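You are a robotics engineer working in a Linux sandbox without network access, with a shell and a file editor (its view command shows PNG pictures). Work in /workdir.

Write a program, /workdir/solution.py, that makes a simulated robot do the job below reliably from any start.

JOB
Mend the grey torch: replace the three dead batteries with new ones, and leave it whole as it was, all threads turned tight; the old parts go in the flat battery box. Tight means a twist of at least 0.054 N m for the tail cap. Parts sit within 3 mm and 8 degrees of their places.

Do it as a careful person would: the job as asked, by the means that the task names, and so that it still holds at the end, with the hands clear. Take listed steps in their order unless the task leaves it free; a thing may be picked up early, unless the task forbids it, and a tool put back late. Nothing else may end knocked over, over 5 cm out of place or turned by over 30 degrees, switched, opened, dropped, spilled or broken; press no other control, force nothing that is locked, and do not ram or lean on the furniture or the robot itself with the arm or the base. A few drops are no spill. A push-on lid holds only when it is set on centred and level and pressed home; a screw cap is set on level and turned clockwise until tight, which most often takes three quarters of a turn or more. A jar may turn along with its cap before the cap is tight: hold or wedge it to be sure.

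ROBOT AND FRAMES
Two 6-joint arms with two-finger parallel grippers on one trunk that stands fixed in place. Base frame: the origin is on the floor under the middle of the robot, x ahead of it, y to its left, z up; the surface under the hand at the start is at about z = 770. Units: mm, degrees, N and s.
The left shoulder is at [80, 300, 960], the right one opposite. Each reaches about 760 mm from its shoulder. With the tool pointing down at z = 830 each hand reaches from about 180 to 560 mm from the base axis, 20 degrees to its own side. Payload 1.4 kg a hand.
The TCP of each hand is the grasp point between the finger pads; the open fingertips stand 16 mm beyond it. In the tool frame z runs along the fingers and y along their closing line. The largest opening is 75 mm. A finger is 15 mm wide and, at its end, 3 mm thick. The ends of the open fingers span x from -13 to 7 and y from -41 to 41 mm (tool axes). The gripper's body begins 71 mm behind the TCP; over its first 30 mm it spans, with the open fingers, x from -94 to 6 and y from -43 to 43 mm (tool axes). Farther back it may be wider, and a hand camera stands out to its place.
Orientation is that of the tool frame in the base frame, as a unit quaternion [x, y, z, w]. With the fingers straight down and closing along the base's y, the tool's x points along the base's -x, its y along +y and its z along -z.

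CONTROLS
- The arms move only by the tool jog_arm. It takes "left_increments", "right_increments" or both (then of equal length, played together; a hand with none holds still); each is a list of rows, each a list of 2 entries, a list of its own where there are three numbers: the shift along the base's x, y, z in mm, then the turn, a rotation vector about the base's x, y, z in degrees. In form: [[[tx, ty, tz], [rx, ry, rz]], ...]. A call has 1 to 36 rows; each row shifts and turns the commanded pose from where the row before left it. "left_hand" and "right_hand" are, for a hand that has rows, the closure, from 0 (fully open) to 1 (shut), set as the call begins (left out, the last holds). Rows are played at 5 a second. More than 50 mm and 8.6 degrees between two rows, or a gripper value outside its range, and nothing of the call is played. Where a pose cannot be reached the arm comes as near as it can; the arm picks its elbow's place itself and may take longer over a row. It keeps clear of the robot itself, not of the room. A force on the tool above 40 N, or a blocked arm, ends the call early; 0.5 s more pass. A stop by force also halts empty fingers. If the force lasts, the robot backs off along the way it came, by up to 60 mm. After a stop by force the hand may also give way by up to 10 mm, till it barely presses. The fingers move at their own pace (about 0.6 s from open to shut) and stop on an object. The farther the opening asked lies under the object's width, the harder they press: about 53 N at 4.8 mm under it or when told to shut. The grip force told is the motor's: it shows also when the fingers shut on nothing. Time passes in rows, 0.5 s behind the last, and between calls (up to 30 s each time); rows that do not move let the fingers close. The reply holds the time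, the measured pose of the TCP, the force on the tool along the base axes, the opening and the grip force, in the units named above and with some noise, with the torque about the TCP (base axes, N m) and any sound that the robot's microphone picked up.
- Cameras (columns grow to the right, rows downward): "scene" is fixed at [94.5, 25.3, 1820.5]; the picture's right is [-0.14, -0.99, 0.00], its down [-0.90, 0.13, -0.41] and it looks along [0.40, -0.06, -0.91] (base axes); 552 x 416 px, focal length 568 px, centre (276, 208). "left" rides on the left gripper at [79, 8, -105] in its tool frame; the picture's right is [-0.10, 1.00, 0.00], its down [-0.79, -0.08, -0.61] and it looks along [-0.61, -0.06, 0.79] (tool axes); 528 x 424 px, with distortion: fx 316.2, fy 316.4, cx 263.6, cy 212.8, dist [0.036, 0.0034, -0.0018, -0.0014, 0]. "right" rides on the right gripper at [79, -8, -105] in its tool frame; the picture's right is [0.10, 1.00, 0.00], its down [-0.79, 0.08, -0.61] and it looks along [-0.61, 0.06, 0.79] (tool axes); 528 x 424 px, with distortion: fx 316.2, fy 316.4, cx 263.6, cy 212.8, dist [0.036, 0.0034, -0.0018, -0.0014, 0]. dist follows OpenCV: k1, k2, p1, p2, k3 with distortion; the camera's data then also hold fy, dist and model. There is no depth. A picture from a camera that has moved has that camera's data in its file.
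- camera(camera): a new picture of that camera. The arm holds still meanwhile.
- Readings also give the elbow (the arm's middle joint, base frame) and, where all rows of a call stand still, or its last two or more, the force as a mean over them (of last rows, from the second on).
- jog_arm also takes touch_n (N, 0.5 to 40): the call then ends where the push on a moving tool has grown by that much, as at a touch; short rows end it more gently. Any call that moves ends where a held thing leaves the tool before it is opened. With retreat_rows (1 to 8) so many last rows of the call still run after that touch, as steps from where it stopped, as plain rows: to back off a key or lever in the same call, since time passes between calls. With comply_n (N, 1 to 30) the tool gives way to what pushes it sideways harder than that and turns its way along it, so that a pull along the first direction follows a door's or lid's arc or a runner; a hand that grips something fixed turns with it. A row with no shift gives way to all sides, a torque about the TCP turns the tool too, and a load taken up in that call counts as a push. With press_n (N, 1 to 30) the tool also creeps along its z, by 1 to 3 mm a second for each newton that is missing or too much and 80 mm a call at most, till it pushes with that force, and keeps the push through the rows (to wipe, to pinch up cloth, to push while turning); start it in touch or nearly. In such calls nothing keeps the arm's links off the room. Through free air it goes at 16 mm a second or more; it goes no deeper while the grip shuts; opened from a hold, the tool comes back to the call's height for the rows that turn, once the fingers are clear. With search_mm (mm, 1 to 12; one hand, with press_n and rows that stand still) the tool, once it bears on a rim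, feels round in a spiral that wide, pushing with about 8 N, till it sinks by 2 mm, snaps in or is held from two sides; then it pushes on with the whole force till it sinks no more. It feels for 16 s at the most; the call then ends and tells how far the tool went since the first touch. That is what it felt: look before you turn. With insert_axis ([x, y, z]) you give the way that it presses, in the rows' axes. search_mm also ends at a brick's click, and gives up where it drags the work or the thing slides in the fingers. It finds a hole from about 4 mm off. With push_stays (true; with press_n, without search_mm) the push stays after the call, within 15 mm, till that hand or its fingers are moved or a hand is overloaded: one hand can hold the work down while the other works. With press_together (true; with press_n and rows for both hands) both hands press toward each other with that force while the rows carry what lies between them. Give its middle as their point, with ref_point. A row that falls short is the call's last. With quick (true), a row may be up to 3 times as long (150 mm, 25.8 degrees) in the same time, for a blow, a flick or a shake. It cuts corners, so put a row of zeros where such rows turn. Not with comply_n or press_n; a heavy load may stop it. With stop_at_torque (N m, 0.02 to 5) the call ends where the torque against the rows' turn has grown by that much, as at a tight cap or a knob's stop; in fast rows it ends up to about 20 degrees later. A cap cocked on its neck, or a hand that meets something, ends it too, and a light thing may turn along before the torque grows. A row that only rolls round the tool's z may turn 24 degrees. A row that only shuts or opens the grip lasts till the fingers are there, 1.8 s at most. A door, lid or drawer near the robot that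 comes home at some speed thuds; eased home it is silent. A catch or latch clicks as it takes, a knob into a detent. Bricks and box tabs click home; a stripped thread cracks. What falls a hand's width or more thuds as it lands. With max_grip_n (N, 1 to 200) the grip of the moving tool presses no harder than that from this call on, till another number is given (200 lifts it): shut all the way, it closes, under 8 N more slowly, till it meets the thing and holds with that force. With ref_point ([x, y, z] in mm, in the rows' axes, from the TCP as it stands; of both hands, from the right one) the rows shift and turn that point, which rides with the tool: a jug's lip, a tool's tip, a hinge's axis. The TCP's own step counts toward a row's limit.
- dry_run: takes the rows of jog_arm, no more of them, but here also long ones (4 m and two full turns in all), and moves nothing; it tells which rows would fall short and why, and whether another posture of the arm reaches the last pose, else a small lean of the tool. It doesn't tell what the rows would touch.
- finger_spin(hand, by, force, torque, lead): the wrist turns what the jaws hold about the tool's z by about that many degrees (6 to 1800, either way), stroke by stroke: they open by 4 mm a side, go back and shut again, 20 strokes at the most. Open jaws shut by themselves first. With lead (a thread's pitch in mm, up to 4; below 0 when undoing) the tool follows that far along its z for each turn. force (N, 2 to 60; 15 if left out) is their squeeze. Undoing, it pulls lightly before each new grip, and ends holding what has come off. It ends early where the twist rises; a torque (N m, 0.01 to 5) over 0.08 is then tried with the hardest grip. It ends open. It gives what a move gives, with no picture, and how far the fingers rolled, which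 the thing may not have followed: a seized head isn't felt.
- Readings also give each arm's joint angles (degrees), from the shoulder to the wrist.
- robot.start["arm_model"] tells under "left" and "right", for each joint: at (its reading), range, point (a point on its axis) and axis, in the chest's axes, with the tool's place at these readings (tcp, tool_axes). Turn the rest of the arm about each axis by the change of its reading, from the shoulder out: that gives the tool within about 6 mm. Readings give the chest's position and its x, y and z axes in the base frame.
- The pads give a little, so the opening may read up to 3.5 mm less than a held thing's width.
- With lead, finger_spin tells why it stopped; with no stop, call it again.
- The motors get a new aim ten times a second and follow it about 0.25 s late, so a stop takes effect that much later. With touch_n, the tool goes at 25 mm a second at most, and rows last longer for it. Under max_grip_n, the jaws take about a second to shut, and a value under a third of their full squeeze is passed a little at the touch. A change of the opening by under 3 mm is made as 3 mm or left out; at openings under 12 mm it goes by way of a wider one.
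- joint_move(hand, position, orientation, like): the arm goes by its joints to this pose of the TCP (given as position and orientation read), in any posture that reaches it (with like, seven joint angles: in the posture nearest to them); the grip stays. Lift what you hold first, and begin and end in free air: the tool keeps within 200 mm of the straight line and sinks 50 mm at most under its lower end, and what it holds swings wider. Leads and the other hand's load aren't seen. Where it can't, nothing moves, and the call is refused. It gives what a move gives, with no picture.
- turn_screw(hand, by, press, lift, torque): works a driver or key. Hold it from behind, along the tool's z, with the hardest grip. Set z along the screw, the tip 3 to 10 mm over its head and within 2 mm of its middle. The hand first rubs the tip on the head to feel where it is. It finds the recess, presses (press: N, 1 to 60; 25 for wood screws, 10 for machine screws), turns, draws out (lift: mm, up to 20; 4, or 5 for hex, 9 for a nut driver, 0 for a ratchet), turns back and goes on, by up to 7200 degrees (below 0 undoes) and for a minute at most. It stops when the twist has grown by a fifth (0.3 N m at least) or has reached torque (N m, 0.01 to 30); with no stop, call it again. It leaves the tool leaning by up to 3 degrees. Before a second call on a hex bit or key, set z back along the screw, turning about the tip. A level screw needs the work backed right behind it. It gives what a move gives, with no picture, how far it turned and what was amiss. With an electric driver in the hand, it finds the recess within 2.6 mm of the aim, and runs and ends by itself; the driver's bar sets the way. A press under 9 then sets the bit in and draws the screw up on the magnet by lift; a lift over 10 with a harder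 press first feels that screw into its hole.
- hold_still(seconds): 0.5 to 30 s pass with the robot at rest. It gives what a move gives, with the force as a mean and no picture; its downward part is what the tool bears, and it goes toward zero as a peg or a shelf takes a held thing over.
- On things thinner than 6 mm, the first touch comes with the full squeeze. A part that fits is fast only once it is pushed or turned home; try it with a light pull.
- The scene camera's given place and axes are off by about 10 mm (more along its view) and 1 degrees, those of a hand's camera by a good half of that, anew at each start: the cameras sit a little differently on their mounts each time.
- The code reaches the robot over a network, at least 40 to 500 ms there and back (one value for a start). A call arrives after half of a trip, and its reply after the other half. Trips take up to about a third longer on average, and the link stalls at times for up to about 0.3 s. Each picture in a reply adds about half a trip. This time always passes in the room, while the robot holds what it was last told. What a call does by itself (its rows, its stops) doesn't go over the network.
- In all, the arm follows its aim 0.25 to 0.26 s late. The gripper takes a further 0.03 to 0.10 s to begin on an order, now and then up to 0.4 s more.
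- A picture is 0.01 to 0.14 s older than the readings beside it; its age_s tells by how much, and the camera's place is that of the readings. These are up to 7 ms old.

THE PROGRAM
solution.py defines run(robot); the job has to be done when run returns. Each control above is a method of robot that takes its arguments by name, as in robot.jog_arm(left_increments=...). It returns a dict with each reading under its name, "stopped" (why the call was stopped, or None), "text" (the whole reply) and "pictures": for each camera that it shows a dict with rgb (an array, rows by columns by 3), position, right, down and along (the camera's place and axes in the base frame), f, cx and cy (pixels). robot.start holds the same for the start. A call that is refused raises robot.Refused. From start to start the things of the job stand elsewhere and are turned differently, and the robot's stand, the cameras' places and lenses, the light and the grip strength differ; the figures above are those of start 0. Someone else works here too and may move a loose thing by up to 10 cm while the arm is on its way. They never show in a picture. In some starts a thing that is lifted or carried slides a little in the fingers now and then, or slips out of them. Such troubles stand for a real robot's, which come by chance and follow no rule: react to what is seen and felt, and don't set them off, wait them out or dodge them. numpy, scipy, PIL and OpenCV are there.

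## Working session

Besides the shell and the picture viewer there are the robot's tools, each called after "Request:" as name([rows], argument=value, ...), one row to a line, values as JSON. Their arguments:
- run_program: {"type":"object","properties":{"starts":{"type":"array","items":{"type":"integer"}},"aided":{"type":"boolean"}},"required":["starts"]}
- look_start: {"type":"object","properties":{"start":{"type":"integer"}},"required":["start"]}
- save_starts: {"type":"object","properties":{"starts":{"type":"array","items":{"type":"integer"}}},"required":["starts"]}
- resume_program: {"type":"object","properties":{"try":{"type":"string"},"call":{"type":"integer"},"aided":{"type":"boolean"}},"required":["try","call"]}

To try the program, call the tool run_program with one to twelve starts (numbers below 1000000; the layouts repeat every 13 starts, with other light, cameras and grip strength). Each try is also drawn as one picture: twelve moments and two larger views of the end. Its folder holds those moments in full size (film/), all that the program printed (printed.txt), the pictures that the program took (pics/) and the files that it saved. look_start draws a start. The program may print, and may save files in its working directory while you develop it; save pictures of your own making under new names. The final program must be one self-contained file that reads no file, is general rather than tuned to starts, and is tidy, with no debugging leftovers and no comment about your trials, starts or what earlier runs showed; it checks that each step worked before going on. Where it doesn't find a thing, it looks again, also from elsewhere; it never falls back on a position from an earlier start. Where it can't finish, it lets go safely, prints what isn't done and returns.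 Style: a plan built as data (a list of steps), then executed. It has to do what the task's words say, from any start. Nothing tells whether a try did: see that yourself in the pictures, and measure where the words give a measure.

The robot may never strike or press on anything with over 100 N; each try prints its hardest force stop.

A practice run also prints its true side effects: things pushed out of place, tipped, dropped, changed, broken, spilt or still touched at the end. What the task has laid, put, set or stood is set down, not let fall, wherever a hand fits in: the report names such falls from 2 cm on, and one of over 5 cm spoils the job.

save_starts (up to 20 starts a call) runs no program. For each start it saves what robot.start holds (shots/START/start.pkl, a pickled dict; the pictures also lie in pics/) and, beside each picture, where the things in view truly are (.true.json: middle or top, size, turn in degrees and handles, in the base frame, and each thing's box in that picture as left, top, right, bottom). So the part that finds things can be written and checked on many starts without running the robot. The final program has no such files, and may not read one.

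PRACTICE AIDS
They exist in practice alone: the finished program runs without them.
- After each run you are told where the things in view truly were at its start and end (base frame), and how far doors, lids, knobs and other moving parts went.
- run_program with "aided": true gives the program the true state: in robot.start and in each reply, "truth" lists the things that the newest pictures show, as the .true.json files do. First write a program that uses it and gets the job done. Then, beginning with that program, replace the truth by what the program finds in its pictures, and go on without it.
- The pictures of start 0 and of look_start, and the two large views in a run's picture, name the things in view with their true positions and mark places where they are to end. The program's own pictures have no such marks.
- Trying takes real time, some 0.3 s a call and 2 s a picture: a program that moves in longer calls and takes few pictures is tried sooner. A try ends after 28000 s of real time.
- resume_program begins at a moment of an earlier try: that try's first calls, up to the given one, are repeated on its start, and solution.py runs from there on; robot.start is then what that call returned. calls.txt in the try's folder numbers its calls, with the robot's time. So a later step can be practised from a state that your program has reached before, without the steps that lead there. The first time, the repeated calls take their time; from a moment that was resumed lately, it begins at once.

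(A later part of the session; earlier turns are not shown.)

View /workdir/v/a.png

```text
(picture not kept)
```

```bash
cd /workdir; wc -l src/*.py; ls runs | tail -5
```

```text
   134 src/10_geometry.py
   284 src/20_arm.py
    89 src/30_view.py
   169 src/40_calibrate.py
   201 src/45_shapes.py
   155 src/50_room.py
   111 src/55_things.py
    74 src/60_robot.py
   136 src/62_motion.py
   317 src/64_handling.py
   464 src/70_job.py
    59 src/80_plan.py
  2193 total
044_start18
044_start20
044_start21
044_start23
044_start25
```

```bash
cd /workdir; cat src/70_job.py src/80_plan.py
```

```text
# ---------------------------------------------------------------- the steps of the job

STROKE = 160                               # degrees by which one grip turns the cap
ON_CAP = back(BY_CAP.grip(0), MOUTH)       # the torch's pose in the hand that turns its cap
WORK_SIDE = heading(0, 25)                 # where the slot in work faces, in the right tool
TIGHT = 0.14                               # N m of twist, well over the 0.054 that are asked
TIPPING = -44                              # degrees by which the torch is tilted to empty it
# By how much the carrier stands out of the torch when it can be gripped, and when it is clear.
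HALF_OUT, CLEAR = 31, 58
# The way of a new cell into its seat: it dips its plus end in, slides up to the contact and
# levels onto the spring.
SEATING = [pose([out, 0, along], turn(-dip * EY)) for out, along, dip
           in ((22, -2.5, 14), (8, -2.5, 14), (8, 3, 14), (2, 3, 0))]
# The way of a part into the torch's mouth, as offset, height and tilt: one edge dips in first
# and finds the wall, and then the part is set straight under a light push.
ENTERING = [(2.5, 16, 18), (2.5, 6, 18), (2.5, -3, 18), (-2, -6, 18), (-1, -10, 0)]
# The same for the cap: the push toward the wall and into the mouth, the slide and the tilt.
CAPPING = [(0, 5, 0, 16), (0, 11, 0, 16), (3, 5, 2, 16), (5, 5, 2, 16), (6, 5, 2, 16),
           (3, 6, 0, 10), (3, 6, 0, 5), (2, 6, 0, 0), (0, 6, 0, 0)]


def standing_out(torch, distance):
    """The pose of a carrier that stands out of the torch's mouth."""
    return back(torch, CARRIER_END - MOUTH - distance)


def off_slot(carrier, tool):
    """A cost for coming at the carrier other than straight at a slot."""
    return (wrap(azimuth(-(inv(carrier) @ tool)[:, :3, 2]), 120) / 10) ** 2


class Job(Body):
    """The right hand holds the work, and the left one works on it."""

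    def __init__(self, robot):
        super().__init__(robot)
        left, right = self.arms
        self.torch = Thing("torch", TORCH_SHAPE, olive, right, BY_BARREL)
        self.cap = Thing("tail cap", CAP_SHAPE, olive, left, BY_CAP)
        self.paints = ["red"] * 3              # of the cells in the carrier's slots
        self.carrier = Thing("carrier", carrier_shape(self.paints), bright_red, left, BY_WAIST)
        self.dead = [Thing("dead cell", DEAD_SHAPE, bright_red, right, ASLANT) for _ in SLOTS]
        self.fresh = [Thing("new cell", RACKED_SHAPE, white, left, BY_MIDDLE) for _ in SLOTS]
        self.seats = [twirl(slot) @ pose(SEAT * EX) for slot in SLOTS]
        self.torch_place = None                # where it stood,
        self.torch_grip = BY_TAIL.grip(0.5)    # and how it was lifted

    def take_stock(self):
        self.map_room()
        views = self.scan(self.right, [420, -60]) + self.scan(self.left, [380, 220])
        self.spot_cells(views[3:])
        if not self.spot(self.torch, views):
            self.find(self.torch)
        self.things, self.torch_place = [self.torch, *self.fresh], self.torch.at

    def spot_cells(self, views):
        """Note which holes of the stand hold the new cells that have not been taken yet."""
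        if not self.room.find_stand(views):
            raise Trouble("the stand with the new cells is not in sight")
        fits = [fit_shape(FILLED_HOLE, pose(hole), [3, 3, 1.5, 0, 0, 0], views)
                for hole in carry(self.room.stand, grid([-45, 0, 45], [-18, 18], [6]))]
        print("  cells", [(w[:3, 3].round(), round(float(s), 2)) for w, s in fits])  #D
        racked = [cell for cell in self.fresh if cell.shape is RACKED_SHAPE]
        fits = sorted(fits, key=lambda fit: -fit[1])[:len(racked)]
        places = sorted((where for where, strength in fits if strength > FOUND), key=lambda a: a[1, 3])
        for cell in racked[::-1]:
            if places:
                cell.place = places.pop()
            elif cell.holder is None and cell.grasp is not None:
                cell.shape = FRESH_SHAPE
            else:
                raise Trouble("a new cell is not in the stand")

    def find(self, thing):
        if thing.shape is RACKED_SHAPE:
            self.spot_cells(self.scan(self.left, self.room.stand[:3, 3]))
        if thing.shape is not RACKED_SHAPE:
            super().find(thing)

    def take_torch(self):
        torch = self.torch
        if torch.holder is None and torch.at[2, 2] > 0.7:
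            self.pick(self.left, torch, BY_TAIL)
            self.torch_place, self.torch_grip = torch.place, torch.grip
        self.hold(self.right, torch, BY_BARREL)

    def present_tail(self):
        """Hold the torch so that the left hand can turn about its axis. Returns that hand's
        pose as a function of its turn."""
        turns = grid([0, -0.5, -0.25, 0.25, 0.5]) * STROKE
        swivel, _ = self.meet(self.torch, lambda where, swivel, _: aim(where, ON_CAP, swivel + turns),
                              "turn the cap", slope=(30, 70))
        return lambda turned=0: aim(self.torch.at, ON_CAP, swivel + turned)

    def strokes(self, way):
        """Take grip after grip on the cap, and yield the path of a stroke for each.
        way is 1 to undo it and -1 to do it up."""
        self.take_torch()
        left, hand_pose = self.left, self.present_tail()
        turns = way * np.linspace(-STROKE / 2, STROKE / 2, 25)
        left.jaws(BY_CAP.opening)
        self.close_in(left, self.torch, lambda: hand_pose(turns[0]), 0.8, (55, 20))
        for _ in range(14):
            self.grip(left, self.cap, BY_CAP)
            yield left.solve(hand_pose(turns[1:]))
            left.jaws(BY_CAP.opening)
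            left.follow(left.solve(hand_pose(turns[-2::-1])), 2)
            self.measure(self.torch, left.look())
            left.settle(hand_pose(turns[0]), 1)
        raise Trouble("the tail cap turns without end")

    def comes_free(self, forces):
        """Pull the left hand straight back from the work, harder and harder, till it gives."""
        def distance():
            return carry(inv(left.at), work.at[:3, 3])[2]

        left, work, commands = self.left, self.right.load, [arm.command for arm in self.arms]
        before = distance()
        for force in forces:
            self.press(-force * left.at[:3, 2], carry(left.at, TIP * EZ))
            print("  pull", TAP.n, force, round(distance() - before, 1), left.width)  #D
            if distance() - before > 7 + force / 2:
                self.relax()
                left.back_off(25)
                return True
        left.play(commands[:1], 2, commands[1:])
        return False

    def unscrew_cap(self):
        left = self.left
        for path in self.strokes(1):
            left.follow(path, 2)
            if self.comes_free((5, 9)):
                break
        self.torch.shape, self.torch.spills = BODY_SHAPE, True
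        self.cap.place = left.at @ BY_CAP.grip(0)
        self.cap.pass_to(left)
        self.things.append(self.cap)
        left.back_off(30)

    def park_cap(self):
        self.put_down(self.left, lambda where: -where[:, 1, 3] / 200)

    def take_out_carrier(self):
        """Let the carrier slide half out, against the left hand's shut fingers, and take it."""
        def waist(where, swivel, out):
            return aim(standing_out(where, out), BY_WAIST.grip(0), swivel)

        left, torch, carrier = self.left, self.torch, self.carrier
        self.put_down(left)
        self.hold(self.right, torch, BY_BARREL)
        swivel, _ = self.meet(
            torch, lambda where, swivel, _: [waist(where, swivel, out) for out in (CLEAR, HALF_OUT)],
            "take out the carrier", slope=(3, 6), tilts=(0, TIPPING))
        left.jaws(BY_WAIST.opening)
        self.close_in(left, torch, lambda: waist(torch.at, swivel, CLEAR), 1)
        left.jaws(6)
        self.tilt_together(torch.at, TIPPING)
        left.jaws(BY_WAIST.opening)
        self.measure(torch, left.look())
        left.go(waist(torch.at, swivel, HALF_OUT), 1, pace=6)
        left.look()  #D
        self.grip(left, carrier, BY_WAIST)
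        carrier.place, carrier.phases = left.at @ BY_WAIST.grip(0), range(0, 120, 20)
        carrier.pass_to(left)
        self.things.append(carrier)
        left.go(waist(torch.at, swivel, CLEAR + 15), pace=4)
        torch.spills = False
        self.check_grip(left)

    # -- the cells

    def present_slot(self, paint):
        """Hold the carrier by its ends, with a slot that has such a cell to the work side."""
        def askew(grip):
            return np.array([angle((grip @ self.seats[slot])[..., :3, 0], WORK_SIDE)
                             for slot in slots])

        def cost(where, tool):
            return (askew(inv(tool) @ where).min(0) / 15) ** 2

        slots = [slot for slot, each in enumerate(self.paints) if each == paint]
        for _ in range(4):
            if self.carrier.holder is None:
                self.hold(self.left, self.carrier, BY_WAIST)
            self.hold(self.right, self.carrier, BY_ENDS, cost)
            print("  askew", askew(self.carrier.grip))  #D
            if askew(self.carrier.grip).min() < 30:
                return slots[askew(self.carrier.grip).argmin()]
            self.hold(self.left, self.carrier, BY_WAIST, off_slot)
        raise Trouble("the carrier does not turn the right way")

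    def note_slot(self, slot, paint):
        self.paints[slot] = paint
        self.carrier.shape = carrier_shape(self.paints)

    def slot_down(self, slot):
        """A cost for holding the carrier so that a loose cell would roll out of a slot."""
        def cost(where, _):
            up, aside, _ = (where @ self.seats[slot])[:, 2, :3].T
            return 10 * np.maximum(0.2 + 0.55 * np.abs(aside) - up, 0)

        return cost

    def push(self, force):
        """Press the left fingertips straight ahead, against the work."""
        self.press(force * self.left.at[:3, 2], carry(self.left.at, TIP * EZ))

    def pull_cell(self, cell):
        def poses(where, _, share):
            return [where @ seat @ inv(facing(FROM_SLOT.grip(share)))]

        left, carrier, slot = self.left, self.carrier, self.present_slot("red")
        seat = self.seats[slot]
        choice = self.meet(carrier, poses, "pull a cell", self.slot_down(slot))
        left.jaws(FROM_SLOT.opening + 12)
        view = self.close_in(left, carrier, lambda: back(poses(carrier.at, *choice)[0], 9), 1, (45, 0))
        if plus_end(carrier.at @ seat, view) < 0:
            self.seats[slot] = seat @ END_OVER_END
        left.jaws(FROM_SLOT.opening)
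        left.go(poses(carrier.at, *choice)[0], 1, pace=3)
        self.right.look()  #D
        self.push(4)
        self.grip(left, cell, FROM_SLOT)
        self.right.look()  #D
        grip = inv(left.at) @ carrier.at @ self.seats[slot]
        if not self.comes_free((7, 10, 13, 16, 20, 25)):
            raise Trouble("a dead cell sticks in the carrier")
        cell.place = left.at @ grip
        cell.pass_to(left)
        self.note_slot(slot, None)
        self.things.append(cell)
        self.check_grip(left)

    def fetch_cell(self, cell):
        if cell.shape is RACKED_SHAPE:
            self.pick(self.left, cell, BY_TOP)
            cell.shape = FRESH_SHAPE
        self.put_down(self.left)

    def stands_proud(self, slot, expected):
        """By how much each end of a new cell stands out of its seat; infinite if it is not seen."""
        view = self.right.look()
        self.measure(self.carrier, view)
        seat = self.carrier.at @ self.seats[slot]
        where, strength = fit_shape(FRESH_SHAPE, seat @ pose([expected, 0, 1]),
                                    [3, 0.5, 1.5, 0.5, 6, 0], [view], seat)
        print("  proud", TAP.n, carry(inv(seat) @ where, [-20 * EZ, 20 * EZ]).ravel(), strength)  #D
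        ends = carry(inv(seat) @ where, [-20 * EZ, 20 * EZ])[:, 0]
        return ends if strength > FOUND / 2 else np.full(2, np.inf)

    def seat_cell(self, cell):
        def poses(where, *_):
            return [where @ self.seats[slot] @ stage @ inv(facing(cell.grip)) for stage in SEATING]

        left, carrier, slot = self.left, self.carrier, self.present_slot(None)
        self.hold(left, cell, BY_MIDDLE)
        self.check_grip(left)
        self.meet(carrier, poses, "put in a cell", self.slot_down(slot))
        self.close_in(left, carrier, lambda: poses(carrier.at)[0], 2, (35, 0))
        self.measure_both(np.zeros(3), self.seats[slot][:3, 3])
        stages = poses(carrier.at)
        for tool, within in zip(stages, (1.5, 1, 1.5, None)):
            left.go(tool, within, pace=3)
        self.push(8)
        self.relax()
        if self.stands_proud(slot, 5).max() > 8:
            left.go(stages[0], pace=5)
            raise Trouble("a new cell does not go into its slot")
        cell.pass_to(None)
        left.jaws(FROM_SLOT.opening)
        self.press_home(slot, cell)
        self.things.remove(cell)
        self.note_slot(slot, "white")

    def press_home(self, slot, cell):
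        """Press a cell into its seat with shut fingers, again and again at its higher end."""
        left, along = self.left, -4
        for force in 14, 20, 26:
            left.back_off(14)
            left.jaws(4)
            seat = self.carrier.at @ self.seats[slot]
            goal = frame(carry(seat, [TIP + 7, 0, along]), -seat[:3, 0], left.at[:3, 0])
            left.go(back(goal, 6), 1.2, pace=5)
            left.go(goal, 2, pace=3)
            for share in 0.5, 1:
                self.push(share * force)
            self.relax()
            left.back_off(25)
            proud = self.stands_proud(slot, 0)
            if proud.max() < 1.8:
                return
            along = 10 * np.sign(proud[1] - proud[0]) if np.isfinite(proud[0]) else 0
        raise Lost(cell)

    # -- putting the torch together

    def enter_mouth(self, front, swivel, depth):
        """The left hand's poses that bring its load depth deep into the torch, and those that
        lead there. front is the height on the load's axis of the face that goes in first."""
        def poses(where, swivel=swivel, _=None):
            grip = self.left.load.grip @ pose(front * EZ)
            mouth = aim(back(where, -MOUTH), grip, swivel) @ grip
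            side = twirl(azimuth(grip[2, :3] + 0.2 * grip[0, :3]))
            return [mouth @ side @ pose([-aside, 0, height], turn(dip * EY)) @ inv(grip @ side)
                    for aside, height, dip in ENTERING + [(0, -depth, 0)]]

        return poses

    def sunk(self, front):
        """How deep the front face of the left hand's load is in the torch."""
        print("  sunk", TAP.n, gap(inv(back(self.torch.at, -MOUTH)) @ self.left.load.at @ pose(front * EZ), np.eye(4))[:3], angle(self.torch.at[:3, 2], self.left.load.at[:3, 2]))  #D
        return MOUTH - carry(inv(self.torch.at) @ self.left.load.at, front * EZ)[2]

    def insert_carrier(self):
        left, torch, carrier = self.left, self.torch, self.carrier
        self.hold(left, carrier, BY_WAIST, off_slot)
        self.check_grip(left)
        self.hold(self.right, torch, BY_BARREL)
        swivel, _ = self.meet(torch, self.enter_mouth(-CARRIER_END, 0, 20), "put in the carrier",
                              slope=(35, 60))
        poses = self.enter_mouth(-CARRIER_END, swivel, 20)
        self.close_in(left, torch, lambda: poses(torch.at)[0], 2, (40, 0))
        self.measure_both(-CARRIER_END * EZ, MOUTH * EZ)
        stages = poses(torch.at)
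        left.go(stages[1], 0.8, pace=3)
        left.follow(left.line(stages[2:], 2), 2)
        self.right.look()  #D
        if self.sunk(-CARRIER_END) < 11:
            left.go(stages[0], pace=5)
            raise Trouble("the carrier does not go into the torch")
        carrier.pass_to(None)
        self.things.remove(carrier)
        torch.spills = True
        left.jaws(BY_WAIST.opening)
        left.back_off(45)
        self.right.look(), left.look()  #D


    def lean_along(self, path, force, point):
        """Move the left hand while a point in its frame keeps pushing on the work."""
        left = self.left
        left.play([command + left.strain(q, force, carry(left.forward(q), point))
                   for command, q in zip(left.leading(path), path)], 2)

    def start_thread(self):
        """Dip the cap's lip into the mouth, slide it up to the wall, level the cap and turn it,
        all under a push against the carrier's spring."""
        def mouth():
            return frame(carry(torch.at, MOUTH * EZ), torch.at[:3, 2], hand_pose(STROKE / 2)[:3, 0])

        def tool(place, dip=16):
            return mouth() @ pose(place, turn(dip * EY)) @ inv(lip)

        left, torch, cap = self.left, self.torch, self.cap
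        self.hold(self.right, torch, BY_BARREL)
        self.hold(left, cap, BY_CAP)
        hand_pose = self.present_tail()
        self.check_grip(left)
        lip = frame(cap.grip[:3, 3], cap.grip[:3, 2], EX) @ pose(SPIGOT)
        self.close_in(left, torch, lambda: tool([9, 0, 10]), 2, (30, 0))
        self.measure_both(SPIGOT * EZ, MOUTH * EZ)
        left.go(tool([9, 0, 5]), 1, pace=3)
        left.go(tool([9, 0, 0]), pace=3)
        for aside, down, slide, dip in CAPPING:
            force = mouth()[:3, :3] @ [aside, 0, -down]
            self.press(force, (left.at @ lip)[:3, 3], 2)
            place = (inv(mouth()) @ left.at @ lip)[:3, 3]
            self.lean_along(left.line([tool(place + slide * EX, dip)], 1.5), force, lip[:3, 3])
            print("  cap", TAP.n, aside, down, gap(inv(mouth()) @ left.at @ lip, np.eye(4)).round(1))  #D
        self.right.look(), TAP.rel("tail cap")  #D
        for _ in range(4):
            turns = twirl(np.linspace(0, -STROKE / 4, 8)[1:])
            self.lean_along(left.solve(left.at @ cap.grip @ turns @ inv(cap.grip)), force, cap.grip[:3, 3])
        self.right.look(), TAP.rel("tail cap")  #D
        if self.comes_free((0, 5, 9)):
            raise Trouble("the thread of the tail cap does not catch")
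        cap.pass_to(None)
        self.things.remove(cap)
        torch.shape, torch.spills = TORCH_SHAPE, False
        self.let_go(left)

    def turn_tight(self):
        """Do the cap up till both wrists feel its twist rise. Returns how far it has turned."""
        left, right, twists = self.left, self.right, []
        for path in self.strokes(-1):
            for part in np.split(path, 8):
                left.follow(part, 2)
                twists.append((right.moment - left.moment) @ left.at[:3, 2] / 2)
                if twists[-1] > min(np.median(twists), 0.15) + TIGHT:
                    print("  twists", np.array(twists))  #D
                    self.let_go(left)
                    return len(twists) * STROKE / 8

    def screw_cap(self):
        just_set_on = self.cap in self.things
        if just_set_on:
            self.start_thread()
        if self.turn_tight() < STROKE and just_set_on:
            self.unscrew_cap()
            raise Trouble("the tail cap sat askew")

    def take_tail(self):
        """Have the left hand hold the torch in the way in which it lifted it."""
        def as_before(where, tool):
            return angle((inv(tool) @ where)[:, :3, 2], self.torch_grip[:3, 2]) / 4

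        self.torch.taker, self.torch.usual = self.left, BY_TAIL
        self.hold(self.left, self.torch, BY_TAIL, as_before)
        self.check_grip(self.left)

    def stand_torch(self):
        self.take_tail()
        self.put_down(self.left, lambda where: norm(where[:, :2, 3] - self.torch_place[:2, 3]) / 3)

    # -- clearing away

    def find_box(self):
        places = [] if self.room.box is None else [self.room.box[:2, 3]]
        for place in places + [(520, -150), (540, -330)]:
            if self.room.find_box(self.scan(self.right, place)):
                return
        raise Trouble("the flat battery box is not in sight")

    def box_cell(self, cell, end):
        """Lay a dead cell across one end of the box, clear of what lies in its middle."""
        def tool(way, dip, swivel):
            where = self.room.box @ placed(31 * end, 0, -20, 90 * np.sign(way), dip)
            return aim(where, cell.grip, swivel)

        def lay_out(*values):
            goal = tool(*values)
            lean = goal[:, :3, 2] @ self.room.box[:3, 0] * end
            return (np.abs(values[1]) / 4 + 20 * np.abs(lean - 0.1)
                    + shortfall(right.margin(right.inverse(goal)), 3, 14),
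                    [{right: raised(goal, 50)}])

        right = self.right
        self.hold(right, cell, ASLANT)
        self.check_grip(right)
        choice = self.choose([(-1, 1), (-20, 20), (-20, 20)], lay_out, None, None, "reach into the box")
        self.make_way(self.left, raised(tool(*choice), 50))
        self.travel(right, raised(tool(*choice), 50))
        where, strength = fit_shape(BOX_SHAPE, self.room.box, [4, 4, 1.5, 0.3, 0.3, 2], [right.look()])
        print("  box", TAP.n, gap(where, self.room.box).round(1), strength)  #D
        if strength < FOUND / 2:
            self.find_box()
            raise Trouble("the flat battery box was not where it should be")
        self.room.box = where
        right.go(raised(tool(*choice), 32), 1.2, pace=8)
        right.go(tool(*choice), 2, pace=4)
        right.look()  #D
        cell.pass_to(None)
        self.things.remove(cell)
        right.jaws(right.width + 4.5)
        right.go(raised(right.at, 55), pace=6)
        right.look(), TAP.tr("dead battery", "flat battery box")  #D

    def clear_hands(self):
        for arm in self.arms:
            self.put_down(arm)
            self.travel(arm, arm.forward(HOME))
            arm.jaws(75)


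# ---------------------------------------------------------------- the plan

def make_plan(job):
    """The steps: what each is called, what it does and, for those that must not be done
    twice, how to tell that it is done although it ended in trouble."""
    def loose(thing, wanted=True):
        return lambda: (thing in job.things) == wanted

    plan = [("calibrate the arms", job.calibrate, None),
            ("find the torch and the new cells", job.take_stock, None),
            ("take the torch", job.take_torch, None),
            ("unscrew the tail cap", job.unscrew_cap, loose(job.cap)),
            ("set the tail cap aside", job.park_cap, None),
            ("take out the carrier", job.take_out_carrier, loose(job.carrier))]
    for number, (dead, fresh) in enumerate(zip(job.dead, job.fresh), 1):
        plan += [(f"pull out dead cell {number}", partial(job.pull_cell, dead), loose(dead)),
                 (f"lay dead cell {number} aside", partial(job.put_down, job.left), None),
                 (f"fetch new cell {number}", partial(job.fetch_cell, fresh), None),
                 (f"put in new cell {number}", partial(job.seat_cell, fresh), loose(fresh, False))]
    plan += [("put the carrier back", job.insert_carrier, loose(job.carrier, False)),
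             ("screw the tail cap tight", job.screw_cap, None),
             ("free the right hand", job.take_tail, None),
             ("find the flat battery box", job.find_box, None)]
    for number, (dead, end) in enumerate(zip(job.dead, (1, -1, 1)), 1):
        plan += [(f"box dead cell {number}", partial(job.box_cell, dead, end), loose(dead, False))]
    return plan + [("stand the torch up in its place", job.stand_torch, None),
                   ("take the hands clear", job.clear_hands, None)]


def carry_out(job, name, action, is_done):
    """Try a step again and again, and sort things out in between. Tells whether it worked."""
    trouble = None
    for _ in range(6):
        try:
            if trouble is not None:
                job.recover(trouble)
            if is_done is None or not is_done():
                action()
            mark(name)  #D
            return True
        except Trouble as error:
            trouble = error
            print(f"{name}: {trouble}")
            print("  TROUBLE", TAP.n, [f.name for f in traceback.extract_tb(error.__traceback__)])  #D
    return False


def run(robot):
    job = Job(robot)
    plan = make_plan(job)
    while plan and carry_out(job, *plan[0]):
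        plan.pop(0)
    if plan:
        job.missing.clear()
        carry_out(job, "let go", job.clear_hands, None)
        print("Not done:", "; ".join(name for name, _, _ in plan))
    else:
        print("The torch is mended, and its dead cells are in the flat battery box.")
```

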